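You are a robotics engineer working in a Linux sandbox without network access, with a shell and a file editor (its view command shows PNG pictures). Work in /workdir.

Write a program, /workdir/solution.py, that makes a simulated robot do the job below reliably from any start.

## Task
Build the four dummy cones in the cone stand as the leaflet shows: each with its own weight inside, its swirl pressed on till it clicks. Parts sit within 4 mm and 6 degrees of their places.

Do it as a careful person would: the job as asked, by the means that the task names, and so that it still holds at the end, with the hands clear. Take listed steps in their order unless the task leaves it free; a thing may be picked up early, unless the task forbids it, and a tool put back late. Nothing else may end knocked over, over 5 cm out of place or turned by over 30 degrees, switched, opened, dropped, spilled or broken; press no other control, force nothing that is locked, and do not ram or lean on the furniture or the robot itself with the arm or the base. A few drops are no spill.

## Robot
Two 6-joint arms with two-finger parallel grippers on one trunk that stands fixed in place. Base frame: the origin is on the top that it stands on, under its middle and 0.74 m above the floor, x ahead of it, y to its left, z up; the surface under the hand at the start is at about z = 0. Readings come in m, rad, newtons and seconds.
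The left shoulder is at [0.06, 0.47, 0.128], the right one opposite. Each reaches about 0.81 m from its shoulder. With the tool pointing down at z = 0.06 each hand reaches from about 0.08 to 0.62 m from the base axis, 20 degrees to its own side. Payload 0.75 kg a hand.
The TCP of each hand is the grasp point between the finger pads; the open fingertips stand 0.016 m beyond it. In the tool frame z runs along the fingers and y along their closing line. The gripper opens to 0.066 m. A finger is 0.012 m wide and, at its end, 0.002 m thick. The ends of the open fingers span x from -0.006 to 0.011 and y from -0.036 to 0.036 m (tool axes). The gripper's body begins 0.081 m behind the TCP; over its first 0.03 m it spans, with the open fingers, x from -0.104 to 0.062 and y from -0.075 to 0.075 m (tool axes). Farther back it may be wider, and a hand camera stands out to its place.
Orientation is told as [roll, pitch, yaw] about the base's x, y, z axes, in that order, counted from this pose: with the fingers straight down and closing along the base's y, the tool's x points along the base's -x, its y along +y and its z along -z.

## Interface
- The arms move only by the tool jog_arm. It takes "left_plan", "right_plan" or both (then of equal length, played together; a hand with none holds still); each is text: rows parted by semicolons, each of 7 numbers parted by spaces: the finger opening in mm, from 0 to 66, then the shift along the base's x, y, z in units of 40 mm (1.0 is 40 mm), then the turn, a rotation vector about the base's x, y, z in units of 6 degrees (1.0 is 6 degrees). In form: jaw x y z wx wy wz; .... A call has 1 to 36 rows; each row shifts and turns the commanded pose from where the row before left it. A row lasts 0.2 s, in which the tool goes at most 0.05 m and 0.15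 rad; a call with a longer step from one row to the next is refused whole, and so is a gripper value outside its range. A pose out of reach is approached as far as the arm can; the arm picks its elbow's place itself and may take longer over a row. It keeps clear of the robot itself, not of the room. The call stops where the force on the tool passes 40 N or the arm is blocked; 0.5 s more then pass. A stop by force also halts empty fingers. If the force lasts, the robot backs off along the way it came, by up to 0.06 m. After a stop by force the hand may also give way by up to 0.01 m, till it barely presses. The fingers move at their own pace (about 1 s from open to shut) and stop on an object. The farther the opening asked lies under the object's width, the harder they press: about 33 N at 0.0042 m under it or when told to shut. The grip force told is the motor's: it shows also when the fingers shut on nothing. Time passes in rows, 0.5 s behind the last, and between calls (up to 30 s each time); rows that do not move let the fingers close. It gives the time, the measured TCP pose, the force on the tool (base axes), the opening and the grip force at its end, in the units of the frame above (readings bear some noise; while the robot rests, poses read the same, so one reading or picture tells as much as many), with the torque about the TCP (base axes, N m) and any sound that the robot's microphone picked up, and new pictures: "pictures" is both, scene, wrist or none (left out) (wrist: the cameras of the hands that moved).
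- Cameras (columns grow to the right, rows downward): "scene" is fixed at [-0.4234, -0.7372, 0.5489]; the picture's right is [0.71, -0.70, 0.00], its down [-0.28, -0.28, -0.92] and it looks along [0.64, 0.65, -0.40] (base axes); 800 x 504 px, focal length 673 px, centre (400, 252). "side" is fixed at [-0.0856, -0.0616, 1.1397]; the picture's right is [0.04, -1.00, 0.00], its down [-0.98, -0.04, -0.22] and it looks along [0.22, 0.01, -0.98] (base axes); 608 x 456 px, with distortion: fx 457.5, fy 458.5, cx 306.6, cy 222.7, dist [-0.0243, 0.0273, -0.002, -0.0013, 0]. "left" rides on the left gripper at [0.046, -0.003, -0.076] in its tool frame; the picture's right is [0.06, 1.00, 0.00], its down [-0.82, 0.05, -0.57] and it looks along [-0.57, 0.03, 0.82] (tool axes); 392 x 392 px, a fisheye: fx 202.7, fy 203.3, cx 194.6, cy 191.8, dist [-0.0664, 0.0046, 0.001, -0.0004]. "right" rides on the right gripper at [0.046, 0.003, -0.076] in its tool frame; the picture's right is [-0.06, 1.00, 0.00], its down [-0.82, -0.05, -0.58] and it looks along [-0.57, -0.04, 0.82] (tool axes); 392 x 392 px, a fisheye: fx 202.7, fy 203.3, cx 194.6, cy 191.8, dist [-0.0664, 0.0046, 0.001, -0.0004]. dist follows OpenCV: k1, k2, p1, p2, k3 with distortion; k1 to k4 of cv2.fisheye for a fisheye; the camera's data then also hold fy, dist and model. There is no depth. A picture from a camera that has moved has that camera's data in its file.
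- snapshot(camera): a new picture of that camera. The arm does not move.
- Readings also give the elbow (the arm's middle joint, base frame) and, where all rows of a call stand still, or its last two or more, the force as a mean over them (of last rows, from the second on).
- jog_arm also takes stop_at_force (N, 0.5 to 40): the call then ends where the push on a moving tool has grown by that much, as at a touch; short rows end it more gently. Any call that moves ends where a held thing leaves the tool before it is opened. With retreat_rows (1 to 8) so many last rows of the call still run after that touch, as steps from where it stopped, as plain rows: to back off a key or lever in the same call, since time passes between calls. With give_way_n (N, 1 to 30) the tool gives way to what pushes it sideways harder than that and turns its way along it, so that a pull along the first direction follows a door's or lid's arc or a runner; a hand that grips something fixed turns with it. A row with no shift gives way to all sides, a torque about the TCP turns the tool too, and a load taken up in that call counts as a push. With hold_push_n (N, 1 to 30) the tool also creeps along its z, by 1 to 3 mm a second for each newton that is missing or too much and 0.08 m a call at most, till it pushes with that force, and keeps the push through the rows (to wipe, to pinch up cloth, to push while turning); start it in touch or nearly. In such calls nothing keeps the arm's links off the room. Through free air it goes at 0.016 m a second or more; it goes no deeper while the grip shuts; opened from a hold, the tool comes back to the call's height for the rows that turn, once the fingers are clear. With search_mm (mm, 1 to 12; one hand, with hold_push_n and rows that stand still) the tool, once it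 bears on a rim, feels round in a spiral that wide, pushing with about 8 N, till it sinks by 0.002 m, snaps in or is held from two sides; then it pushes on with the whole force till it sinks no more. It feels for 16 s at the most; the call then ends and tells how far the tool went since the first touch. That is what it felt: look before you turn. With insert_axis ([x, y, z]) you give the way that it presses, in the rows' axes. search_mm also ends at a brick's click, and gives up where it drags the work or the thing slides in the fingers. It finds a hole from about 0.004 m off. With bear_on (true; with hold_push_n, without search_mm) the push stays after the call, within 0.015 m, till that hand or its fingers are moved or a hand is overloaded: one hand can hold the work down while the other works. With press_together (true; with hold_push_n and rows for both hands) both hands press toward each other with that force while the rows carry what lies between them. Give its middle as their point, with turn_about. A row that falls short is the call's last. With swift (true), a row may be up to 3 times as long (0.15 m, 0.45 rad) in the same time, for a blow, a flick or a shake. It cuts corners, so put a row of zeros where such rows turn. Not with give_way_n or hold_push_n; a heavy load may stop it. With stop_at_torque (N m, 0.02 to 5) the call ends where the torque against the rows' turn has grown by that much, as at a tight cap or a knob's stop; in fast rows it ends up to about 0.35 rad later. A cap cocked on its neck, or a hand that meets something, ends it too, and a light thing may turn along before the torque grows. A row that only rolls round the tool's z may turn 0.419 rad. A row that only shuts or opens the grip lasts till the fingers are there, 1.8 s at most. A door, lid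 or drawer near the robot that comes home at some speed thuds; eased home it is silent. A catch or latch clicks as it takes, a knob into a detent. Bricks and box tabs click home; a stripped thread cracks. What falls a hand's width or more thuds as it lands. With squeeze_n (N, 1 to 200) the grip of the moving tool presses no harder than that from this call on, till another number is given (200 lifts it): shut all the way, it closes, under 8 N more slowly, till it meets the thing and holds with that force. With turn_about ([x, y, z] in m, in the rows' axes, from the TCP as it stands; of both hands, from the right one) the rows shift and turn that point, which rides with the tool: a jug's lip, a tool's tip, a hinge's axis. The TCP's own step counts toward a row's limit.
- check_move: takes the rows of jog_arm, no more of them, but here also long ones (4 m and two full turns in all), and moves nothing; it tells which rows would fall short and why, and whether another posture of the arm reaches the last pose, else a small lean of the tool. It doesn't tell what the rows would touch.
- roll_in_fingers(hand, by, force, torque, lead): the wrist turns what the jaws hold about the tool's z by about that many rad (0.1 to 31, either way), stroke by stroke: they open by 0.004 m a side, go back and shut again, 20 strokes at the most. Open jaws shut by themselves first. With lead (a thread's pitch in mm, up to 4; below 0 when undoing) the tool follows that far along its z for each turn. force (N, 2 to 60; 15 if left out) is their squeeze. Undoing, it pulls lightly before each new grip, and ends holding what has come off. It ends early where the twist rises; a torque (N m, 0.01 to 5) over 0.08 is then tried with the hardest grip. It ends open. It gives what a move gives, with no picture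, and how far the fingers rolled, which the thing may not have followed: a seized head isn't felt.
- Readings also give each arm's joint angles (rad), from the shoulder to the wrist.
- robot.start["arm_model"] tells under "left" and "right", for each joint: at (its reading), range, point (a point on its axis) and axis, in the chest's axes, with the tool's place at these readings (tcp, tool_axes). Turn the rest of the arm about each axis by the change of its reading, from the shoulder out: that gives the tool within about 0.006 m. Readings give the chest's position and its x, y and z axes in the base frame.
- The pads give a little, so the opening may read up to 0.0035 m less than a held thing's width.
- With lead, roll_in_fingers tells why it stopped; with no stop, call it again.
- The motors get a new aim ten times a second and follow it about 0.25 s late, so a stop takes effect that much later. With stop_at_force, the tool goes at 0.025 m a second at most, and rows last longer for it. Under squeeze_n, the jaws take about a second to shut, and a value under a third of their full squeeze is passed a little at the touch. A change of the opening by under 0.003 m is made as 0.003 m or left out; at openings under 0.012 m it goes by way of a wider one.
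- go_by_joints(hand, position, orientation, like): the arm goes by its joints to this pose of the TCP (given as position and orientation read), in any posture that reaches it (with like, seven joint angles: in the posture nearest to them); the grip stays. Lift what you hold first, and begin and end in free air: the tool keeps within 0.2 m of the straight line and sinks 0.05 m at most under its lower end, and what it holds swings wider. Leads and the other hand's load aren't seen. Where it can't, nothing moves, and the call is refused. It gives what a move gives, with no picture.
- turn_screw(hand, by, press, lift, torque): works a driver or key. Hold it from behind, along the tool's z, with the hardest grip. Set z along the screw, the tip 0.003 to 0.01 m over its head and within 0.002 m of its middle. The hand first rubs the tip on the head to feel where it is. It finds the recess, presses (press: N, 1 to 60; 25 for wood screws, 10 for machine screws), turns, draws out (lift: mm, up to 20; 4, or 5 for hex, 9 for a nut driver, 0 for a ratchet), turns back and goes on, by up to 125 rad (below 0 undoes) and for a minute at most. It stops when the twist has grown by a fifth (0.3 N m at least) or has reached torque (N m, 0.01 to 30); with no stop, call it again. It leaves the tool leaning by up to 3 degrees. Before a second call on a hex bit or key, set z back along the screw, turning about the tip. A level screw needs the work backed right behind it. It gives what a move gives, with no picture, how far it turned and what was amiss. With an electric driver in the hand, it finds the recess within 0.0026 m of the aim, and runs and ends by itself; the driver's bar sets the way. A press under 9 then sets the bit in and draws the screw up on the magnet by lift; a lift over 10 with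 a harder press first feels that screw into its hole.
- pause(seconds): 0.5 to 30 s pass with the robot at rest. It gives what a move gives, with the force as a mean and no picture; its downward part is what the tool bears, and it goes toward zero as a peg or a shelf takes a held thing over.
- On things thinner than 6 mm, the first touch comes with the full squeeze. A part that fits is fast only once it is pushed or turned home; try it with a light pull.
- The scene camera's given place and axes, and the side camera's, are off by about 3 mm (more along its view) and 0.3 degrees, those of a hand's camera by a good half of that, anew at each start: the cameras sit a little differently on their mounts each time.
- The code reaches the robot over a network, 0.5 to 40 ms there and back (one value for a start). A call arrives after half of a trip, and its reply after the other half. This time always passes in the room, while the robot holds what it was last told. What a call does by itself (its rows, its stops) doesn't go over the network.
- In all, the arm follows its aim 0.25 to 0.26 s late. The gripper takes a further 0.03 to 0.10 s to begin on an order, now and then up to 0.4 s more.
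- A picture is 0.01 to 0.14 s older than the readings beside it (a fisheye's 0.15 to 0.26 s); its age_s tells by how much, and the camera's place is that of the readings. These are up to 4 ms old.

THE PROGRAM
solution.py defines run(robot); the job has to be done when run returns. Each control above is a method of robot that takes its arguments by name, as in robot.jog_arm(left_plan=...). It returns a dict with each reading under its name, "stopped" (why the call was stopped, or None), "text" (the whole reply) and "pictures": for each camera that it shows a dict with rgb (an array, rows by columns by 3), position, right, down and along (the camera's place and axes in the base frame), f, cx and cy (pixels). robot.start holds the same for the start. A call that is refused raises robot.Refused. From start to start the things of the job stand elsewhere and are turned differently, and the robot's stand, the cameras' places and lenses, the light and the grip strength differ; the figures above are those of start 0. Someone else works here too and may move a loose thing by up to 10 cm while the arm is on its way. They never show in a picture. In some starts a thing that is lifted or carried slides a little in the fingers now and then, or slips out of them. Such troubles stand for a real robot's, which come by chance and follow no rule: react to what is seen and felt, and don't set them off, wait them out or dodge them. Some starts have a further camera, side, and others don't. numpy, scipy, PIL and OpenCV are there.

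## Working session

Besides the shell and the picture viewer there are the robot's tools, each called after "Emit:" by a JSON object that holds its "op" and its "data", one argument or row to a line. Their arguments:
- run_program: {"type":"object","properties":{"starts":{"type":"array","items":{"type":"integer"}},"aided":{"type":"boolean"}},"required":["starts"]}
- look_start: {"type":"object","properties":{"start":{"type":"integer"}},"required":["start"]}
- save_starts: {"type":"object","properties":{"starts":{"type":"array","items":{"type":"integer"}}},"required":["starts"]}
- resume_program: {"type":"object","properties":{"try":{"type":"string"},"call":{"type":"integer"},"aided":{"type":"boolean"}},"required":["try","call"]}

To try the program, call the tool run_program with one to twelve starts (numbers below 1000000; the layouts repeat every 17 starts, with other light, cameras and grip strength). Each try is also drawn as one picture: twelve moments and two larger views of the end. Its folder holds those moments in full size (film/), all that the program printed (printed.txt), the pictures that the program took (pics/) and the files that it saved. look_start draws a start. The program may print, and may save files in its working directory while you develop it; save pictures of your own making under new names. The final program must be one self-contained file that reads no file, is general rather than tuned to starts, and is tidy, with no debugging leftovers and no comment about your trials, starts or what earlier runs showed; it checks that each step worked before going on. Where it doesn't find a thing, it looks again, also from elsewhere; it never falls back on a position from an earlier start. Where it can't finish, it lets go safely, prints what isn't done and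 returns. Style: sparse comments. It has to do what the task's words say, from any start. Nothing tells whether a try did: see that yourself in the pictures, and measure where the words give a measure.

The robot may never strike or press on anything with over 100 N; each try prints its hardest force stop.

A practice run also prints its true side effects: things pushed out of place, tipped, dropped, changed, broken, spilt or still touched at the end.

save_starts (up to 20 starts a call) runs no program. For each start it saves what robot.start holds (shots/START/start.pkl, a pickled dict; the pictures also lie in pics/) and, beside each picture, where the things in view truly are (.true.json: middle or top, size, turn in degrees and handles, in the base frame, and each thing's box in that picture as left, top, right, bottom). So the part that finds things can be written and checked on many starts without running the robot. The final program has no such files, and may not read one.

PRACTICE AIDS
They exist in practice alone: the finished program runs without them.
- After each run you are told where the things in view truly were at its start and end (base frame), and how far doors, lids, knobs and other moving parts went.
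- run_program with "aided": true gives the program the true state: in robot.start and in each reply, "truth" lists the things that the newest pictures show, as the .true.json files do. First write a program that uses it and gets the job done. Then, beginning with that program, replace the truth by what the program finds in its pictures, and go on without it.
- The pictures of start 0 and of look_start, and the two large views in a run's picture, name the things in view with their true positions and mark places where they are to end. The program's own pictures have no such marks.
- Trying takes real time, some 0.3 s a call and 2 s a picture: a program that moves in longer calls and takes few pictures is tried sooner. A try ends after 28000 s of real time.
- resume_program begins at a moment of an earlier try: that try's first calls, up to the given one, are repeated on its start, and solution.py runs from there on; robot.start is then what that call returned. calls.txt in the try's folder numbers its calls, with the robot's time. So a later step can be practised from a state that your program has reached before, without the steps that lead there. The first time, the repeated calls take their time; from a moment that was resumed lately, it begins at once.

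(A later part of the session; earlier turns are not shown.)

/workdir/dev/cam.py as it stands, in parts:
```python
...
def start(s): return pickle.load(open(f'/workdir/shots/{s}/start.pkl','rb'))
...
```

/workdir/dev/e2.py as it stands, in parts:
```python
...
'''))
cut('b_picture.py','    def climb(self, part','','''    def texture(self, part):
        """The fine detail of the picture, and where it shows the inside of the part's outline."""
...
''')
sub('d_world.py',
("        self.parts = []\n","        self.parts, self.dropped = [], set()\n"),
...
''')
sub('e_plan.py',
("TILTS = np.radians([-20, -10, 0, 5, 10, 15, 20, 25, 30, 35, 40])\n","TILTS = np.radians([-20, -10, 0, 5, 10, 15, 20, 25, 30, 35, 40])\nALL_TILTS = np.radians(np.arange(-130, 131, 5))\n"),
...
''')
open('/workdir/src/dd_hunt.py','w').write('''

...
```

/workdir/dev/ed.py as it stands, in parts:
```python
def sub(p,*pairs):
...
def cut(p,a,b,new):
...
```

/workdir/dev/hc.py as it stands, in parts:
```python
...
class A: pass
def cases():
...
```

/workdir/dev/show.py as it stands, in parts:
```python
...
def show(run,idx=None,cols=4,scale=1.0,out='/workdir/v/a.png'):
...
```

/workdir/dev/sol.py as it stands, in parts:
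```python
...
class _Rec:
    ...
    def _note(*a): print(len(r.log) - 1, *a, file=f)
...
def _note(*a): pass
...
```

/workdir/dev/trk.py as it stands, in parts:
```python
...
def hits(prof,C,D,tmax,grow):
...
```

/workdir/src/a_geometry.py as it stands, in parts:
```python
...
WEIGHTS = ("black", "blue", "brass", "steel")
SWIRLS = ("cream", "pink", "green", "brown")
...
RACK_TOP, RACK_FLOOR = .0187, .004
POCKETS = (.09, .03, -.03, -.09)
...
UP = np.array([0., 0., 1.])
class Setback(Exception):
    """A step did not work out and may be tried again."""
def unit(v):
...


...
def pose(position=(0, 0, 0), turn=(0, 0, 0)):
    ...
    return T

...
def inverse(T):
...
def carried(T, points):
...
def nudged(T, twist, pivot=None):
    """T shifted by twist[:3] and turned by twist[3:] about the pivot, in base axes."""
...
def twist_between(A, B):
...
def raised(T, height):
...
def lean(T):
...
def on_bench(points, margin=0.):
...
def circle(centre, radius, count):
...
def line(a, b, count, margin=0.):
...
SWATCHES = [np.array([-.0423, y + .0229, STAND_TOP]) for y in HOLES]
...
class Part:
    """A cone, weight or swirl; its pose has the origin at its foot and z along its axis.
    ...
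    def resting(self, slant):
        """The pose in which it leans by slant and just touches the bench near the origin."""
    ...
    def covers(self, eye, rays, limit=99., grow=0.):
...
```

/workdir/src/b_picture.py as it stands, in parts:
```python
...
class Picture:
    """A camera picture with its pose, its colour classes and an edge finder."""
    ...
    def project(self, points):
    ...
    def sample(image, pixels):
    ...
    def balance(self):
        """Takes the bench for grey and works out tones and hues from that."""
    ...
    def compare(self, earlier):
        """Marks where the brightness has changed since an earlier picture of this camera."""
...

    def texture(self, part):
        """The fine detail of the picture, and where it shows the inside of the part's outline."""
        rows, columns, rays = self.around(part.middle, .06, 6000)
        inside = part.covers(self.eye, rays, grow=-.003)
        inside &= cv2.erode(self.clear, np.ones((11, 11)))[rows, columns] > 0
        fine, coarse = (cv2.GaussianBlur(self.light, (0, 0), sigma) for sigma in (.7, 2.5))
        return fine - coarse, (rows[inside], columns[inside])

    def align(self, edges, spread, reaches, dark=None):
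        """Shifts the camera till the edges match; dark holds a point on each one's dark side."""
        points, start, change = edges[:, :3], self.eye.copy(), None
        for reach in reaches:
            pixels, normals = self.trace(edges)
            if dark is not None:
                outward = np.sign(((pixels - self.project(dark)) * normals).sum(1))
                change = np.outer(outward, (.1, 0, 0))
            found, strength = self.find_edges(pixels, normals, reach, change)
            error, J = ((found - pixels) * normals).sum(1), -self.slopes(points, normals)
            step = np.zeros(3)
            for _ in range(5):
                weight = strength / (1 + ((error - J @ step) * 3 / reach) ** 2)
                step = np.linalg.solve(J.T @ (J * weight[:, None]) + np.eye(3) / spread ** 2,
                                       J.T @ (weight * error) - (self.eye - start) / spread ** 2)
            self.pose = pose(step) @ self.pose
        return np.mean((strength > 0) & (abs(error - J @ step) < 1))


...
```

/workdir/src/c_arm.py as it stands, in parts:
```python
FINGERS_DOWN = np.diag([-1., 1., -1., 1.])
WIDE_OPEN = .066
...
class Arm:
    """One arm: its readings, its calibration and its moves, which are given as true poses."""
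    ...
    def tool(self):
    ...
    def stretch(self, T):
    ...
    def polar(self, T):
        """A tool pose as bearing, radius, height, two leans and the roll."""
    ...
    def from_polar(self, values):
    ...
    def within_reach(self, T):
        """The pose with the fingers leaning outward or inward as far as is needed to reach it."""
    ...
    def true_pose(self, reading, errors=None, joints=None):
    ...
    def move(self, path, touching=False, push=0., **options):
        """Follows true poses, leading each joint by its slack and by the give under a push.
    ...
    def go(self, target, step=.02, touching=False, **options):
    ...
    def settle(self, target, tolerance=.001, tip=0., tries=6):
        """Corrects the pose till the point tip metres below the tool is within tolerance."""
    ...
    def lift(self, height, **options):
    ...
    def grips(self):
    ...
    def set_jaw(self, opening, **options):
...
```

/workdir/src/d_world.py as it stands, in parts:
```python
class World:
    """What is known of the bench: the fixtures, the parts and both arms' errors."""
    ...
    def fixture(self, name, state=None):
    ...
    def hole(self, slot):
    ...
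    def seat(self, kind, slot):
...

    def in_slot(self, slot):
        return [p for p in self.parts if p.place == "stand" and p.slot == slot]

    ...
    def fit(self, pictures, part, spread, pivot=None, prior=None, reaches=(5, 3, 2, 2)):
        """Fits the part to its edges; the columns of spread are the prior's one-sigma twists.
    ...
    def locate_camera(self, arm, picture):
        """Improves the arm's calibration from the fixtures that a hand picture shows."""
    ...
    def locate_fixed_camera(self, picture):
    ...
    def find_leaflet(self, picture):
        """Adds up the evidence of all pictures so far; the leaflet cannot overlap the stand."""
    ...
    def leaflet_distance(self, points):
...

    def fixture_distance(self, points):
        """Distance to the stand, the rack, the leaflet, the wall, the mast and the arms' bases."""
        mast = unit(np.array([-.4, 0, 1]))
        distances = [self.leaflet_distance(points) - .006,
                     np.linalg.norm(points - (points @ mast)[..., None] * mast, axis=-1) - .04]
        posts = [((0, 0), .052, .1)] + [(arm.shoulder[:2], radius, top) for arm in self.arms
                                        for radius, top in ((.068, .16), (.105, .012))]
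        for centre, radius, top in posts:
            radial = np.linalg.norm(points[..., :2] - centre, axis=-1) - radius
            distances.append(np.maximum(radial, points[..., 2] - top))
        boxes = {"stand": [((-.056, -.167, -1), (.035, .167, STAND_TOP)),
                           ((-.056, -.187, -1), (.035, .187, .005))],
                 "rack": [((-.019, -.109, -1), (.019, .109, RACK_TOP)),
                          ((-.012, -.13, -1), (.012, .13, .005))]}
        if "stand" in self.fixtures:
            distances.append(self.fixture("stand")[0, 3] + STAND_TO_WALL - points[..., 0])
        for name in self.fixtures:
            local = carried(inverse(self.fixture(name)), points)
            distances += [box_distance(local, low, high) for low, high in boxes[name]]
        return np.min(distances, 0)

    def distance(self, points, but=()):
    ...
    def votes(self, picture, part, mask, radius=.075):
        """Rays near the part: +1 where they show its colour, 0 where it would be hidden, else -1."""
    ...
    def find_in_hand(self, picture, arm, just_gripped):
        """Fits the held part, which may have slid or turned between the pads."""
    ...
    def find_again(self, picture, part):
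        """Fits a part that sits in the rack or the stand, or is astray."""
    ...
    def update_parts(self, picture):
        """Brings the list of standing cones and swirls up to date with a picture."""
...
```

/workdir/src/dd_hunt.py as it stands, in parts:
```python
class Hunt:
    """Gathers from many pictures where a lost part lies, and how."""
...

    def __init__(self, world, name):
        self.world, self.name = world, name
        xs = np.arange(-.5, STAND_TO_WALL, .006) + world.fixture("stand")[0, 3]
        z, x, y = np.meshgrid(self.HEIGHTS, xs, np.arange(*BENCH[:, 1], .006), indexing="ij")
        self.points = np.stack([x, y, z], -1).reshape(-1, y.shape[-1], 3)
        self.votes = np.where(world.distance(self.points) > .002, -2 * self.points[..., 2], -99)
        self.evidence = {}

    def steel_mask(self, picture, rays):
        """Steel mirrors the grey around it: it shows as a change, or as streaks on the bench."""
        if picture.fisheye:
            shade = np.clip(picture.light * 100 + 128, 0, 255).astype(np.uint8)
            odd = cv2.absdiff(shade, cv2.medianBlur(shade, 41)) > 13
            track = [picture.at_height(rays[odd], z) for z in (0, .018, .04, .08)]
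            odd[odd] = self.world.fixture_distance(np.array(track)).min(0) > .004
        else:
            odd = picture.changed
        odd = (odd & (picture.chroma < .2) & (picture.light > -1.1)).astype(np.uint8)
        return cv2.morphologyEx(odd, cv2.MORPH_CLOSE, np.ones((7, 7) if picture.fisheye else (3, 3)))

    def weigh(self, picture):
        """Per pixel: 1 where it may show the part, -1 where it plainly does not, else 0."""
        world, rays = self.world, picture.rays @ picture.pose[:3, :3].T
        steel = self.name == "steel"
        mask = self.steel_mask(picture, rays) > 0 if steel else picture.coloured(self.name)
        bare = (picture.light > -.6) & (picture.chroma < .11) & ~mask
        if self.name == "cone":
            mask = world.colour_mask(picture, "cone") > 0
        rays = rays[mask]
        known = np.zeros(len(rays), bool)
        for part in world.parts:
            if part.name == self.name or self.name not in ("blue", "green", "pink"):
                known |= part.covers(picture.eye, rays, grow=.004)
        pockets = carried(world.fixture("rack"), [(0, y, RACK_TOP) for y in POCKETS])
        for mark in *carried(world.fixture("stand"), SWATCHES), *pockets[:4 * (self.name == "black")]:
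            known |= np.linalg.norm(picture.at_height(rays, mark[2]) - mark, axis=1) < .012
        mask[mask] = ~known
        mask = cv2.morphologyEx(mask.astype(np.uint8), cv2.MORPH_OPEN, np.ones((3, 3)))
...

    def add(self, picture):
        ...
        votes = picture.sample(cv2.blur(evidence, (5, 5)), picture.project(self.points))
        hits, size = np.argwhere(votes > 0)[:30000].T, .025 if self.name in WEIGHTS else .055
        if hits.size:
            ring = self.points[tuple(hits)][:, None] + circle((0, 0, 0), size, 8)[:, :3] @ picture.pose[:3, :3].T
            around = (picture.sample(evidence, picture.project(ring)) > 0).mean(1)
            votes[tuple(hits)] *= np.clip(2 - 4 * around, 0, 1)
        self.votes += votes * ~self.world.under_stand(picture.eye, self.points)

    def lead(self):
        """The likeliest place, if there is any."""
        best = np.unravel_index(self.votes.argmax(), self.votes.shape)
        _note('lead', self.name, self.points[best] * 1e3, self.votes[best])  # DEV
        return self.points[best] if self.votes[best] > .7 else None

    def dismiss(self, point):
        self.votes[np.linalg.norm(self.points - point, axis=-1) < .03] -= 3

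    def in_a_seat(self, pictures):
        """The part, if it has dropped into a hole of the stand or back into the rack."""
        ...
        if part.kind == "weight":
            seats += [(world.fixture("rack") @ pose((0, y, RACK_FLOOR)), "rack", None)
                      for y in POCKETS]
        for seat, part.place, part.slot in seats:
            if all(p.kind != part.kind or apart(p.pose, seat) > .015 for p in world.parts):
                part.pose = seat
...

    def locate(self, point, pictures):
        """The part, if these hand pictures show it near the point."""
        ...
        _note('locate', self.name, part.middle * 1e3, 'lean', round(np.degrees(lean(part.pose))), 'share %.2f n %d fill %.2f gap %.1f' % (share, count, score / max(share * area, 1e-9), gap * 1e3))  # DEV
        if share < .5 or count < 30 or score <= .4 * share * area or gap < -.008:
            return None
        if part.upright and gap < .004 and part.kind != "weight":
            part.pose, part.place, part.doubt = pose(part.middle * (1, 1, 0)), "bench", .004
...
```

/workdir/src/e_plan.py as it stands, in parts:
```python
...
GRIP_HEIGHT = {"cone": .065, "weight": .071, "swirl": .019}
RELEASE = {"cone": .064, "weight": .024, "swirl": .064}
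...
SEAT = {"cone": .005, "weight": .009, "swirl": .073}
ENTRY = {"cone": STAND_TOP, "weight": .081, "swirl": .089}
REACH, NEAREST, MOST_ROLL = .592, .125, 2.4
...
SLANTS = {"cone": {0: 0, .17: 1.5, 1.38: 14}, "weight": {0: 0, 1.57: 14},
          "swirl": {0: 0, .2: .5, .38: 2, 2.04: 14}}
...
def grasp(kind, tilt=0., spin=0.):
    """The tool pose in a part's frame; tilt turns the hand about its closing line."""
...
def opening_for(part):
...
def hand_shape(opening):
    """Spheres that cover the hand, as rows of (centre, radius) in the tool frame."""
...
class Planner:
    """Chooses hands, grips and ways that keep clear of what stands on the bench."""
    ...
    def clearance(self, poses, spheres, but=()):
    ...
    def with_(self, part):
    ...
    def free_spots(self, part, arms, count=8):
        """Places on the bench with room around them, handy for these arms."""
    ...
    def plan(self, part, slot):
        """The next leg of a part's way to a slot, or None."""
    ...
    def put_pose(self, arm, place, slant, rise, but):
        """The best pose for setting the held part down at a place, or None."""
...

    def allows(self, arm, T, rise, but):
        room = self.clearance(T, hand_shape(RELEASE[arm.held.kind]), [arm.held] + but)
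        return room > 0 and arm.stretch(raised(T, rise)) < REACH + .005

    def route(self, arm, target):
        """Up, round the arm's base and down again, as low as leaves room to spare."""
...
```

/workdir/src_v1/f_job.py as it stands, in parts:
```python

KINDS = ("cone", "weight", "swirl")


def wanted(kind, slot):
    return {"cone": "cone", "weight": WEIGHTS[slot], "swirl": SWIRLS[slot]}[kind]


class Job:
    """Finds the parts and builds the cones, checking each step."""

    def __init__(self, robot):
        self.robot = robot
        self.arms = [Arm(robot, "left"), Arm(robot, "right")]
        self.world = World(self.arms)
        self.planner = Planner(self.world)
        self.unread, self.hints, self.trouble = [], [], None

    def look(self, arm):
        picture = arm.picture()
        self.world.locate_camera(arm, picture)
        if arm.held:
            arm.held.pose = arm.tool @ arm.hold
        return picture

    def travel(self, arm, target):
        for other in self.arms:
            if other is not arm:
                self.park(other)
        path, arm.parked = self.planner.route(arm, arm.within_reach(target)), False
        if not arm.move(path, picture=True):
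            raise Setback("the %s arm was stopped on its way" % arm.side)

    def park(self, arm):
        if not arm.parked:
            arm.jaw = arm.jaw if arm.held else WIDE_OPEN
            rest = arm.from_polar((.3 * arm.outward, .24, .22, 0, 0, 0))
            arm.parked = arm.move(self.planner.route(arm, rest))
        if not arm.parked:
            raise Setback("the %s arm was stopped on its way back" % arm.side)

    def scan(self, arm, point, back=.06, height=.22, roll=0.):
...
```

```bash
cd /workdir/dev && cat > e3.py <<'E'
from ed import *
sub('dd_hunt.py',
('''    def __init__(self, world, name):
''','''    def __init__(self, world, name, last_seen):
'''),
('''        self.votes = np.where(world.distance(self.points) > .002, -2 * self.points[..., 2], -99)
''','''        free = (world.distance(self.points) > .002) & on_bench(self.points * (0, 1, 0), .04)
        if name in ("black", "steel", "blue"):
            free &= world.robot_distance(self.points) > .02 + .5 * self.points[..., 2]
        self.votes = np.where(free, -2 * self.points[..., 2], -99)
        self.remoteness = 0 if last_seen is None else np.linalg.norm(self.points - last_seen, axis=-1)
'''),
('''        best = np.unravel_index(self.votes.argmax(), self.votes.shape)
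''','''        rank = (self.votes > .7) * self.votes / (.15 + self.remoteness)
        best = np.unravel_index(rank.argmax(), rank.shape)
'''),
("if self.votes[best] > .7 else None","if rank[best] > 0 else None"),
('''            odd = picture.changed
        odd = (odd & (picture.chroma < .2) & (picture.light > -1.1)).astype(np.uint8)
''','''            odd = picture.changed.copy()
            for pocket in self.world.pockets():
                odd[odd] = ~Part("steel", pocket).covers(picture.eye, rays[odd], grow=.004)
        odd = (odd & (picture.chroma < .2) & (picture.light > -.8)).astype(np.uint8)
'''),
('''            seats += [(world.fixture("rack") @ pose((0, y, RACK_FLOOR)), "rack", None)
                      for y in POCKETS]
''','''            seats += [(pocket, "rack", None) for pocket in world.pockets()]
'''),
('''        pockets = carried(world.fixture("rack"), [(0, y, RACK_TOP) for y in POCKETS])
        for mark in *carried(world.fixture("stand"), SWATCHES), *pockets[:4 * (self.name == "black")]:
''','''        marks = list(carried(world.fixture("stand"), SWATCHES))
        if self.name == "black":
            marks += [carried(pocket, UP * (RACK_TOP - RACK_FLOOR)) for pocket in world.pockets()]
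        for mark in marks:
'''),
('''            ring = self.points[tuple(hits)][:, None] + circle((0, 0, 0), size, 8)[:, :3] @ picture.pose[:3, :3].T
            around = (picture.sample(evidence, picture.project(ring)) > 0).mean(1)
            votes[tuple(hits)] *= np.clip(2 - 4 * around, 0, 1)
''','''            ring = circle((0, 0, 0), size, 8)[:, :3] @ picture.pose[:3, :3].T
            around = picture.sample(evidence, picture.project(self.points[hits][:, None] + ring))
            votes[hits] *= np.clip(2 - 4 * (around > 0).mean(1), 0, 1)  # too large for the part
'''),
('''        hits, size = np.argwhere(votes > 0)[:30000].T, .025 if self.name in WEIGHTS else .055
        if hits.size:
''','''        hits, size = tuple(np.argwhere(votes > 0)[:30000].T), .025 if self.name in WEIGHTS else .055
        if len(hits[0]):
'''),
('''        if share < .5 or count < 30 or score <= .4 * share * area or gap < -.008:
            return None
''','''        axis = carried(part.pose, np.outer(np.linspace(0, part.height, 9), UP))
        borne = abs(gap) < .008 or abs(self.world.distance(axis).min()) < part.radius + .008
        if share < .6 or count < 40 or score <= .4 * share * area or not borne:
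            return None
'''))
sub('d_world.py',('''    def in_slot(self''','''    def pockets(self):
        return [self.fixture("rack") @ pose((0, y, RACK_FLOOR)) for y in POCKETS]

    def in_slot(self'''))
cut('d_world.py','    def fixture_distance(self','        boxes = {','''    def robot_distance(self, points):
        """Distance to the camera mast and the arms' bases."""
        mast = unit(np.array([-.4, 0, 1]))
        distances = [np.linalg.norm(points - (points @ mast)[..., None] * mast, axis=-1) - .04]
        posts = [((0, 0), .052, .1)] + [(arm.shoulder[:2], radius, top) for arm in self.arms
                                        for radius, top in ((.068, .16), (.105, .012))]
        for centre, radius, top in posts:
            radial = np.linalg.norm(points[..., :2] - centre, axis=-1) - radius
            distances.append(np.maximum(radial, points[..., 2] - top))
        return np.min(distances, 0)

    def fixture_distance(self, points):
        """Distance to all that is not a part."""
        distances = [self.leaflet_distance(points) - .006, self.robot_distance(points)]
''')
open('/workdir/src/f_job.py','w').write('''

KINDS = ("cone", "weight", "swirl")


def wanted(kind, slot):
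    return {"cone": "cone", "weight": WEIGHTS[slot], "swirl": SWIRLS[slot]}[kind]


class Job:
    """Finds the parts and builds the cones, checking each step."""

    def __init__(self, robot):
        self.robot = robot
        self.arms = [Arm(robot, "left"), Arm(robot, "right")]
        self.world = World(self.arms)
        self.planner = Planner(self.world)
        self.unread, self.earlier, self.last_seen, self.not_found = [], {}, {}, []
        self.surveyed, self.trouble = False, None

    def look(self, arm):
        picture = arm.picture()
        self.world.locate_camera(arm, picture)
        if arm.held:
            arm.held.pose = arm.tool @ arm.hold
        return picture

    def travel(self, arm, target):
        for other in self.arms:
            if other is not arm:
                self.park(other)
        path, arm.parked = self.planner.route(arm, arm.within_reach(target)), False
        if not arm.move(path, picture=True):
            raise Setback("the %s arm was stopped on its way" % arm.side)

    def park(self, arm):
        if not arm.parked:
            arm.jaw = arm.jaw if arm.held else WIDE_OPEN
            rest = arm.from_polar((.3 * arm.outward, .24, .22, 0, 0, 0))
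            arm.parked = arm.move(self.planner.route(arm, rest))
        if not arm.parked:
            raise Setback("the %s arm was stopped on its way back" % arm.side)

    def park_both(self):
        for arm in self.arms:
            self.park(arm)

    def scan(self, arm, point, back=.06, height=.22, roll=0.):
        """Looks at a point of the bench with a hand camera, if there is room for that."""
        view = arm.within_reach(pose((*point[:2], height), UP * (arm.bearing(point) + roll))
                                @ pose((-back, 0, 0)) @ FINGERS_DOWN)
        if (arm.stretch(view) > REACH + .003 or arm.polar(view)[1] < NEAREST + .02
                or self.planner.clearance(view, hand_shape(WIDE_OPEN)) < .025):
            return
        arm.jaw = WIDE_OPEN
        self.travel(arm, view)
        picture = self.look(arm)
        self.unread.append((arm, arm.reading, picture))

    def read_pictures(self):
        """Looks for the leaflet and the standing parts, with the latest calibration."""
        pictures = [picture for _, _, picture in self.unread]
        for arm, reading, picture in self.unread:
            if arm:
                picture.pose = arm.true_pose(reading) @ arm.mount
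            self.world.find_leaflet(picture)
        for picture in pictures:
            self.world.update_parts(picture)
        self.unread = []
        return pictures

    def overview(self):
        """Reads the fixed cameras with both arms out of the way."""
        self.park_both()
        for camera in self.robot.start["pictures"]:
            if camera not in ("left", "right"):
                picture = Picture(self.robot.snapshot(camera=camera)["pictures"][camera])
                picture.balance()
                self.world.locate_fixed_camera(picture)
                picture.compare(self.earlier.get(camera, picture))
                if not self.lacks("steel"):
                    self.earlier[camera] = picture
                self.unread.append((None, None, picture))
        return self.read_pictures()

    def survey(self):
        """Finds the stand, the rack and the leaflet, and calibrates both arms against them."""
        world = self.world
        for arm in self.arms:
            side = arm.outward
            for x, y in (.3, .08), (.3, -.02), (.38, .08), (.22, .08), (.3, .18), (.2, -.05):
                if not arm.calibrated:
                    self.scan(arm, np.array([x, side * y]), .1)
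            if not arm.calibrated:
                raise Setback("the %s hand camera does not find the stand" % arm.side)
            for y, back, height, roll in (.12, .2, .16, 0), (.06, .08, .16, .9), (0, .04, .2, -.3):
                point = carried(world.fixture("stand"), (0, side * y, 0))
                self.scan(arm, point, back, height, side * roll)
        for x, roll in (-.05, 1.), (-.13, .6), (-.16, -.4), (.1, 0):
            for arm in self.arms[::-1]:
                if "rack" not in world.fixtures:
                    point = carried(world.fixture("stand"), (x, 0, 0))
                    self.scan(arm, point, .03, .19, arm.outward * roll)
        if "rack" not in world.fixtures:
            raise Setback("the weights are not found")
        self.overview()
        self.surveyed = True
        self.search(("cone",) + SWIRLS)
        _note('parts', [(p.name, *(p.pose[:2, 3] * 1e3).round().tolist()) for p in world.parts])  # DEV

    def lacks(self, name):
        """How many parts of that name are not accounted for."""
        return max(0, (4 if name == "cone" else 1) - sum(p.name == name for p in self.world.parts))

    def search(self, names):
        for name in names:
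            while self.lacks(name) and self.not_found.count(name) < 2:
                if not self.find(name):
                    self.not_found.append(name)
                    break

    def close_views(self, point):
        """Up to three hand pictures of a point, from different sides."""
        arms = sorted(self.arms, key=lambda a: np.linalg.norm(point - a.shoulder) + .1 * a.parked)
        sides = (0, 0), (.1, 1), (.1, -1), (.15, 0)
        for arm, height, (back, roll) in product(arms, (.17, .22), sides):
            if len(self.unread) < 3:
                self.scan(arm, point, back, height, roll)
        return self.read_pictures()

    def looks_for(self, name):
        """Yields new pictures, with the point that they show from several sides, if any."""
        near = self.last_seen.get(name)
        if near is not None:
            yield self.close_views(near), near
        yield self.overview(), None
        if near is not None:
            for y in .08, -.08:
                point = carried(self.world.fixture("stand"), (-.06 * (name in WEIGHTS), y, .04))
                yield self.close_views(point), point
        for arm in self.arms[::1 if name == "cone" else -1]:
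            for bearing, radius in ((0, .5), (-.5, .52), (-1, .52), (-1.5, .4), (-1.5, .22),
                                    (-.5, .24), (.6, .24)):
                point = arm.from_polar((bearing * arm.outward, radius, 0, 0, 0, 0))[:3, 3]
                for back in .03, .1, .17:
                    if not self.unread:
                        self.scan(arm, point, back, .25)
                yield self.read_pictures(), None

    def find(self, name):
        """Looks from one place after another till one more part of that name is known."""
        hunt, lacking, leads = Hunt(self.world, name, self.last_seen.get(name)), self.lacks(name), 8
        for pictures, point in self.looks_for(name):
            for leads_left in 2, 1, 0:
                if self.lacks(name) < lacking:
                    return True
                part = hunt.examine(pictures, point)
                if part:
                    part.home = (part.place == "stand" and part.kind != "swirl"
                                 and name == wanted(part.kind, part.slot))
                    self.world.parts.append(part)
                    _note('NOTE found', name, part.place, part.slot, part.middle * 1e3, round(np.degrees(lean(part.pose))))  # DEV
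                    return True
                point = hunt.lead()
                if point is None or not leads or not leads_left:
                    break
                pictures, leads = self.close_views(point), leads - 1
        _note('NOTE not found', name)  # DEV
        return False

    def forget(self, part):
        """Has the part searched for again; unless it is plainly gone, it may lie any way."""
        if part in self.world.parts:
            self.world.parts.remove(part)
            self.world.dropped.add(part.name)
        self.last_seen[part.name] = part.middle

    def sight(self, arm, part):
        """Measures a part anew from close by; gives how far it is from where it was taken to be."""
        world, before, picture = self.world, part.middle, self.look(arm)
        world.update_parts(picture)
        if part in world.parts and part.seen_in is not picture:
            share = world.find_again(picture, part)
            part.quality = (0, share)  # DEV
            if share > (.65 if part.place == "bench" else .5):
                part.seen_in = picture
        if part.seen_in is not picture:
            self.forget(part)
            raise Setback("the %s is not where it was" % part.name)
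        _note('sight', part.name, part.middle * 1e3, np.round(part.quality, 2) * 100, round(np.degrees(lean(part.pose))))  # DEV
        return np.linalg.norm(part.middle - before)

    def pick(self, leg):
        def grip(height=0.):
            T = part.frame @ grasp(part.kind, leg.tilt, leg.spin)
            return pose(unit(UP - T[2, 1] * T[:3, 1]) * height) @ T

        arm, part = leg.arm, leg.part
        part.pose, arm.jaw = leg.frame, opening_for(part)
        hover = .035 + (part.height - GRIP_HEIGHT[part.kind] if part.upright else part.radius)
        self.travel(arm, grip(hover))
        if self.sight(arm, part) > .025 or not self.planner.allows(arm, grip(), part):
            raise Setback("the %s needs another grip" % part.name)
        arm.settle(arm.within_reach(grip(min(hover - .018, .04))), .002)
        if not arm.go(grip(), .005, stop_at_force=18, picture=True):
            raise Setback("the fingers met something beside the %s" % part.name)
        if self.sight(arm, part) > .008:
            raise Setback("the %s has moved" % part.name)
        arm.settle(grip(), .0014)
        arm.set_jaw(0, picture=True)
        _note('grip', arm.opening)  # DEV
        if abs(arm.opening - 2 * part.radius + .0015) > .004:
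            raise Setback("the fingers missed the %s" % part.name)
        # The pads centre the part and set it square to the closing line.
        pivot = pose(UP * GRIP_HEIGHT[part.kind])
        ideal = inverse(grasp(part.kind, leg.tilt)) @ pivot
        seen = inverse(arm.tool) @ part.frame @ pose(turn=UP * leg.spin) @ pivot
        hold = nudged(ideal, twist_between(ideal, seen) * (1, 0, 1, 0, 1, 0)) @ inverse(pivot)
        arm.held, arm.hold, arm.texture, part.place = part, hold, None, "hand"
        self.check_hold(arm, just_gripped=True)
        if not arm.lift(.03):
            raise Setback("the %s did not come up" % part.name)

    def check_hold(self, arm, just_gripped=False):
        """Measures how the part sits in the fingers, unless it looks just as it did before."""
        part, picture = arm.held, self.look(arm)
        if not arm.grips():
            raise Setback("the %s has slipped out" % part.name)
        if arm.texture is None or picture.likeness(*arm.texture) < .5:
            if not self.world.find_in_hand(picture, arm, just_gripped):
                part.pose = arm.tool @ arm.hold
                if just_gripped:
                    return picture
                raise Setback("the %s is not seen in the fingers" % part.name)
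            _note('hold', twist_between(*(h @ pose(UP * GRIP_HEIGHT[part.kind]) for h in (arm.hold, inverse(arm.tool) @ part.pose))) * 1e3, arm.opening, just_gripped)  # DEV
            arm.hold = inverse(arm.tool) @ part.pose
        arm.texture = picture.texture(part)
        return picture

    def put(self, arm, slot, spot, slant=0.):
        """Sets the held part into its slot or, if a spot is given, on the bench there."""
        part, kind, world, planner = arm.held, arm.held.kind, self.world, self.planner
        depth = ENTRY[kind] - SEAT[kind] if spot is None else 0.

        def foot():
            return (world.seat(kind, slot) if depth else stand)[:3, 3]

        def aim(height):
            T = pose(turn=np.cross(part.pose[:3, 2], stand[:3, 2])) @ part.pose
            T[:3, 3] = foot() + UP * height
            return T @ inverse(arm.hold)

        def lower(height):
            for _ in range(3):
                free = arm.go(aim(height), .004, stop_at_force=12)
                gap = part.pose[2, 3] - foot()[2] - height
                _note('down', round(height * 1e3), free, twist_between(aim(height), arm.tool) * 1e3, arm.force)  # DEV
                if not arm.grips():
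                    raise Setback("the %s has slipped out" % part.name)
                if gap < .0025 or not free:
                    break
            return gap < (.004 if depth else .008)

        beside = world.in_slot(slot) if depth else []
        for _ in range(3):
            place = world.seat(kind, slot) if depth else spot
            stand = planner.put_pose(arm, place, slant, depth + .008, beside)
            if stand is None:
                raise Setback("the %s cannot be set down with this grip" % part.name)
            self.travel(arm, raised(stand, depth + .025) @ inverse(arm.hold))
            world.update_parts(self.check_hold(arm))
            if planner.allows(arm, aim(0), part, depth + .008, beside):
                break
        arm.go(arm.within_reach(aim(depth + .011)), .01, picture=True)
        self.check_hold(arm)
        arm.settle(aim(depth + .007), .001 if depth else .002, GRIP_HEIGHT[kind])
        stages = {"cone": (.028, .001), "weight": (.046, .024, .001), "swirl": (.004,)}[kind]
        arm.clicked = False
        if not all(lower(height) for height in (stages if depth else (-.001,))):
            raise Setback("the %s does not go down" % part.name)
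        if kind == "swirl" and depth:
            self.press(arm, aim(0))
        if depth:
            part.pose, part.place, part.slot = pose(foot()), "stand", slot
        elif abs(slant) > 1 or kind == "weight":
            part.pose, part.place, part.slot = stand, "astray", None
        else:
            part.pose, part.place, part.slot = pose(foot() * (1, 1, 0)), "bench", None
        arm.held, part.doubt = None, 1.
        arm.set_jaw(RELEASE[kind] if depth else 2 * part.radius + .025)
        arm.lift(.045, picture=bool(depth))
        if depth:
            self.verify(self.look(arm), part)
            part.home = kind != "swirl" or arm.clicked
            if not part.home:
                raise Setback("the %s swirl did not click" % part.name)

    @staticmethod
    def press(arm, home):
        """Presses harder and harder till the swirl clicks."""
        for push in 12, 20, 27, 33, 39, 45, 50:
            if arm.clicked or arm.force[2] > 31:
                break
            free = arm.go(home, .002, touching=True, push=push)
            _note('press', push, twist_between(home, arm.tool) * 1e3, arm.force, arm.clicked)  # DEV
            if not free or not -.005 < arm.tool[2, 3] - home[2, 3] < .006:
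                break
        arm.go(arm.tool, touching=True)

    def verify(self, picture, part):
        """Makes sure that a part which was let go sits where it should."""
        expected, spread = part.pose, np.diag([.001, .001, .002, .015, .015, .001])
        share, _ = self.world.fit([picture], part, spread)
        error, part.pose = twist_between(expected, part.pose), expected
        _note('placed', part.name, part.slot, round(share, 2), error * 1e3)  # DEV
        if share < .5 or np.linalg.norm(error[:3] * (1, 1, .7)) > .004:
            self.forget(part)
            raise Setback("the %s is not seen in its place" % part.name)

    def done(self, kind, slot):
        return any(part.home and part.kind == kind for part in self.world.in_slot(slot))

    def open_slots(self, kind):
        return [slot for slot in range(4) if not self.done(kind, slot)
                and all(self.done(earlier, slot) for earlier in KINDS[:KINDS.index(kind)])]

    def fit_next(self, kind):
        """Takes one part a leg further: a misplaced one first, then by how far its slot is."""
        world, choices = self.world, []
        self.search({wanted(kind, slot) for slot in self.open_slots(kind)})
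        for slot in self.open_slots(kind):
            legs = [self.planner.plan(part, slot) for part in world.parts
                    if part.name == wanted(kind, slot) and not part.home and part.legs < 8]
            choices += sorted(filter(None, legs), key=lambda leg: leg.cost)[:1]
        if not choices:
            raise Setback("no further %s is found within reach" % kind)
        leg = max(choices, key=lambda leg: (
            leg.part.place in ("astray", "stand"),
            np.linalg.norm(world.hole(leg.slot)[:3, 3] - leg.arm.shoulder)))
        arm, part = leg.arm, leg.part
        _note('PLAN', part.name, leg.slot, round(leg.cost, 1), arm.side, round(np.degrees(leg.tilt)), leg.spot if leg.spot is None else leg.spot[:2, 3] * 1e3, leg.slant or '')  # DEV
        part.legs += 1
        part.failed_grips.append((arm, leg.tilt))
        self.pick(leg)
        for attempts_left in 2, 1, 0:
            try:
                self.put(arm, leg.slot, leg.spot, leg.slant)
                break
            except Setback as setback:  # DEV
                _note('RETRY', setback, arm.reply['stopped'])  # DEV
                if not attempts_left or not arm.grips(): raise  # DEV
                self.back_off(arm)  # DEV
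            except Setback:
                if not attempts_left or not arm.grips():
                    raise
                self.back_off(arm)
        part.failed_grips.pop()

    @staticmethod
    def back_off(arm):
        """Lifts the hand, and what it holds, clear of the things on the bench."""
        lowest, arm.texture = arm.held.pose[2, 3] if arm.held else arm.tool[2, 3] - .02, None
        arm.lift(np.clip(.11 - lowest, .01, .09))

    def recover(self):
        """Leaves both hands empty and in free air."""
        for arm in self.arms:
            if arm.parked:
                continue
            if arm.grips():
                self.back_off(arm)
                self.set_aside(arm)
            if arm.held:
                self.forget(arm.held)
                arm.held = None
            if arm.jaw == 0:
                arm.set_jaw(max(arm.opening + .012, .03))
            self.back_off(arm)

    def set_aside(self, arm):
        """Puts the held part on the bench: upright if it can be, else as it is held."""
        part = arm.held
        spots = self.planner.free_spots(part, [arm], 3)
        for slant, sign, spot in product(SLANTS[part.kind], (1, -1), spots):
            if self.planner.put_pose(arm, spot, sign * slant, .008, []) is not None:
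                try:
                    return self.put(arm, None, spot, sign * slant)
                except Setback:
                    break
        if arm.grips() and spots:
            self.back_off(arm)
            arm.go(arm.within_reach(pose((spots[0][:3, 3] - part.middle) * (1, 1, 0)) @ arm.tool))
            room = min(part.pose[2, 3] - part.resting(lean(part.pose))[2, 3],
                       self.planner.clearance(arm.tool, hand_shape(arm.opening)[-23:], [part]))
            arm.go(raised(arm.tool, -room), .005, stop_at_force=12)

    def persevere(self, step, finished, tries):
        while tries and not finished():
            try:
                step()
            except (Setback, self.robot.Refused) as setback:
                _note('SETBACK', setback, [arm.reply['stopped'] for arm in self.arms])  # DEV
                tries, self.trouble = tries - 1, setback
                self.recover()

    def build(self):
        for arm in self.arms:
            arm.picture()
        self.persevere(self.survey, lambda: self.surveyed, 3)
        for kind in KINDS if self.surveyed else ():
            self.persevere(lambda: self.fit_next(kind), lambda: not self.open_slots(kind), 8)
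        self.persevere(self.park_both, lambda: all(arm.parked for arm in self.arms), 3)
        undone = ["the %s of place %d" % (kind, slot + 1)
                  for kind, slot in product(KINDS, range(4)) if not self.done(kind, slot)]
        if undone:
            print("Not done: %s. Last trouble: %s." % (", ".join(undone), self.trouble))
        else:
            print("All four cones are built.")


def run(robot):
    Job(robot).build()
''')
cut('b_picture.py','    def texture(self','    def align(self','''    def detail(self):
        return cv2.GaussianBlur(self.light, (0, 0), .7) - cv2.GaussianBlur(self.light, (0, 0), 2.5)

    def texture(self, part):
        """Pixels well inside the part's outline, and the fine detail that they show."""
        rows, columns, rays = self.around(part.middle, .06, 6000)
        inside = part.covers(self.eye, rays, grow=-.003)
        inside &= cv2.erode(self.clear, np.ones((11, 11)))[rows, columns] > 0
        pixels = rows[inside], columns[inside]
        return pixels, self.detail()[pixels]

    def likeness(self, pixels, detail):
        _note('like', round(float(np.corrcoef(self.detail()[pixels], detail)[0, 1]), 2))  # DEV
        return np.corrcoef(self.detail()[pixels], detail)[0, 1] if len(detail) > 50 else 0.

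''')
sub('e_plan.py',('''    def allows(self, arm, T, rise, but):
        room = self.clearance(T, hand_shape(RELEASE[arm.held.kind]), [arm.held] + but)
        return room > 0 and arm.stretch(raised(T, rise)) < REACH + .005
''','''    def allows(self, arm, T, part, rise=0., but=()):
        """Whether the hand has room and reach to take or leave the part at this pose."""
        room = self.clearance(T, hand_shape(RELEASE[part.kind]), [*self.with_(part), *but])
        return room > -.003 and arm.stretch(raised(T, rise)) < REACH + .005
'''))
E
python3 e3.py; python3 - <<'E'
from ed import *
sub('dd_hunt.py',('''    def dismiss(self, point):
        self.votes[np.linalg.norm(self.points - point, axis=-1) < .03] -= 3
''','''    def examine(self, pictures, point):
        """Takes in new pictures; if they are close views of a point, they may give the part."""
        for picture in pictures:
            self.add(picture)
        if point is None:
            return None
        part = pictures and self.in_a_seat(pictures)
        for _ in range(3):
            lead = self.lead()
            if part or lead is None or np.linalg.norm((lead - point)[:2]) > .08:
                break
            part = pictures and self.locate(lead, pictures)
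            self.votes[np.linalg.norm(self.points - lead, axis=-1) < .03] -= 3
        return part
'''))
E
cd ..; bash dev/build.sh; cd dev; cat > t12.py <<'E'
from hc import *; import time
rng=np.random.default_rng(0); k=int(sys.argv[1]); last=None; n=0; bad=0;t=time.time()
for j,(run,d,p,a,W) in enumerate(cases()):
    part=a.held; first=(run,part.name,d['i']-1)!=last; last=(run,part.name,d['i'])
    if not first or int(run.split('start')[1])%2!=k: continue
    pv=pose(d['pivot']); prior=part.pose; rel=lambda A,B:(twist_between(inverse(a.tool)@A@pv,inverse(a.tool)@B@pv)*1e3)[[0,2,4]]
    ok=W.find_in_hand(p,a,False); base=part.pose; e=rel(prior,base); o=rel(prior,d['after']); big=lambda e:max(abs(e/[2.5,2.5,60]))>1
    if big(e) or big(o) or not ok: print(run,d['i'],part.name,ok,'new',e,'old',o)
    if big(e): continue
    s=rng.uniform(.004,.012); part.pose=raised(base,s); ok=W.find_in_hand(p,a,False); e=rel(base,part.pose); n+=1
    if big(e) or not ok: bad+=1; print('   slide',run,d['i'],part.name,round(s*1e3),ok,e)
print(n,bad,time.time()-t)
E
(OMP_NUM_THREADS=1 python3 t12.py 0 > ../v/o1 2>&1 &  OMP_NUM_THREADS=1 python3 t12.py 1 > ../v/o2 2>&1; wait); cat ../v/o1 ../v/o2 | sed 's/  */ /g' | cut -c1-100 | sort | head -90
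```

```text
 slide 010_start0 108 brass 11 True [ 2.6 -3.2 -30.4]
 slide 010_start0 182 cream 11 True [-0.1 0.2 63.4]
 slide 010_start1 113 blue 9 True [ 1.3 -7. -0.1]
 slide 010_start1 128 black 10 True [-2.7 3.7 34.3]
 slide 010_start10 121 blue 4 True [ 0.6 -3.8 -4.5]
 slide 010_start10 237 cream 12 True [ 0.2 -1.5 -67.6]
 slide 010_start11 113 steel 7 True [ 1.1 -6.2 -0. ]
 slide 010_start11 132 black 4 True [ 0.2 -3.9 6.9]
 slide 010_start11 146 cream 5 True [-0.1 0.1 63.3]
 slide 010_start11 83 brass 8 True [ 1.5 -7.2 -6.9]
 slide 010_start11 97 blue 6 True [ 1.7 -5.2 -10.8]
 slide 010_start12 121 blue 8 True [ 1.8 -6.5 -9.3]
 slide 010_start12 144 black 6 True [ 0.7 -5.5 3.7]
 slide 010_start12 85 brass 5 True [ 1.4 -4. -8.8]
 slide 010_start2 122 black 11 True [-2.4 3.1 37.2]
 slide 010_start2 138 blue 6 True [-0. -4.2 8.4]
 slide 010_start2 179 steel 5 True [ 0.3 -4.6 5.5]
 slide 010_start3 106 black 7 True [-2. 2.7 33.5]
 slide 010_start3 126 blue 5 True [-0.2 -3.9 10.5]
 slide 010_start3 167 steel 8 True [ 0.9 -6.9 2.1]
 slide 010_start7 114 brass 7 True [-2.2 2.9 37.3]
 slide 010_start7 138 black 7 True [ 0.2 -5.7 10.1]
 slide 010_start7 96 blue 9 True [-0.8 -7.3 26.1]
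 slide 010_start9 147 blue 4 True [-0.1 -3.1 5.3]
 slide 010_start9 184 brass 6 True [ 2.3 -3. -25.3]
 slide 010_start9 199 steel 5 True [-3.1 4.1 34.6]
 slide 011_start13 145 brass 8 True [ 1.5 -7. -1.2]
 slide 011_start13 159 steel 7 True [ 0.9 -6.2 4.5]
 slide 011_start17 102 blue 7 True [ 1.8 -6.7 -8.4]
 slide 011_start17 133 black 10 True [ 0.5 -8.2 12.8]
 slide 011_start19 168 steel 8 True [ 1.5 -6.5 -3.3]
 slide 011_start19 181 cream 6 True [-0.2 0.2 64. ]
 slide 011_start20 111 blue 9 True [-1. -8.1 33.3]
 slide 011_start20 119 blue 6 True [ 0.4 -4.3 4.2]
 slide 011_start20 95 black 5 True [-0.1 -2.5 2.3]
 slide 011_start22 145 cream 12 True [-0.1 0.4 66.8]
 slide 011_start22 81 brass 8 True [ 1.1 -6.4 -0.9]
 slide 011_start22 98 blue 7 True [-0.1 -6.4 14.1]
 slide 011_start23 111 brass 4 True [ 0.2 -3.6 9.8]
 slide 011_start23 154 steel 8 True [ 1. -6.4 2. ]
 slide 011_start23 173 cream 11 True [-0. -0. 60.9]
 slide 011_start23 81 blue 4 True [ 0.8 -4.2 -1.8]
 slide 011_start23 90 blue 10 True [ 1.5 -7.9 -1.6]
 slide 011_start24 103 blue 5 True [ 0. -3.5 7.6]
 slide 011_start24 152 steel 12 True [ 0.1 -11.2 21.6]
 slide 011_start25 119 black 6 True [ 0.5 -4.8 5.4]
 slide 011_start25 148 green 6 True [ 0.2 -0.4 -60.3]
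 slide 011_start27 119 blue 7 True [ 0.5 -4.7 2. ]
 slide 011_start27 155 black 9 True [-0.5 -7.8 23.7]
 slide 011_start27 193 pink 5 True [-0.1 0.9 66. ]
010_start0 182 cream True new [0.2 0.3 9. ] old [-10.7 5.9 -39.8]
010_start0 191 cream True new [ 2.9 -1.7 13. ] old [ 0.7 -0.7 -4.1]
010_start0 199 cream True new [10.5 -5.1 88.7] old [-0.2 0.3 -1. ]
010_start1 226 cream True new [ 2.5 16.2 -79.7] old [ 1.5 16.3 -68.1]
010_start2 107 cone True new [ -0.2 8.6 -28.5] old [-0.5 8.7 -0.1]
010_start2 164 brass True new [ 1.1 -0. -80.3] old [ 1.2 -0.1 -80.9]
010_start2 198 cream True new [ 7.2 21.4 76. ] old [ 7.2 21.4 72.3]
010_start3 149 brass True new [ 2. -1.5 -36.4] old [-1.9 4.4 3.4]
010_start3 236 brown True new [ -2.6 1. -45. ] old [ -2.6 1. -45.8]
010_start3 241 brown True new [ 3.6 -1.3 -34.1] old [ 3.5 -1.3 -19.1]
010_start7 49 cone True new [ -0.1 7.7 -40.6] old [ -0.1 7.7 -42.7]
010_start7 79 cone True new [ -2.6 -4.7 -53.7] old [ -2.6 -4.7 -53.7]
011_start13 178 cream True new [ 9.3 -4.9 40.4] old [ 0. -0. 1.6]
011_start13 185 cream True new [ 9. -4.3 44.9] old [-0. -0.1 2.9]
011_start13 239 brown True new [-4.3 3.4 -9.9] old [-4.4 3.5 -6.6]
011_start17 147 cream True new [-0.3 -0.4 3.8] old [-10.9 5.7 -93.8]
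011_start17 154 cream True new [11.2 -5.2 21.8] old [ 0.1 -0.3 0.8]
011_start17 165 cream True new [ 10.4 -4.8 116.4] old [ 0.6 -0.1 2.3]
011_start20 136 brass True new [-0.5 2.5 -4.6] old [-0.5 2.5 -4.6]
011_start23 173 cream True new [ 0.3 -0.8 10.5] old [-9.3 4.7 -4.7]
011_start27 193 pink True new [-0.8 -0.3 7. ] old [-1. 1.7 91.2]
011_start27 258 cream True new [ 2.3 -3.4 124.9] old [ 2.4 -1.8 118.3]
104 18 62.79387640953064
147 32 88.8467333316803
```

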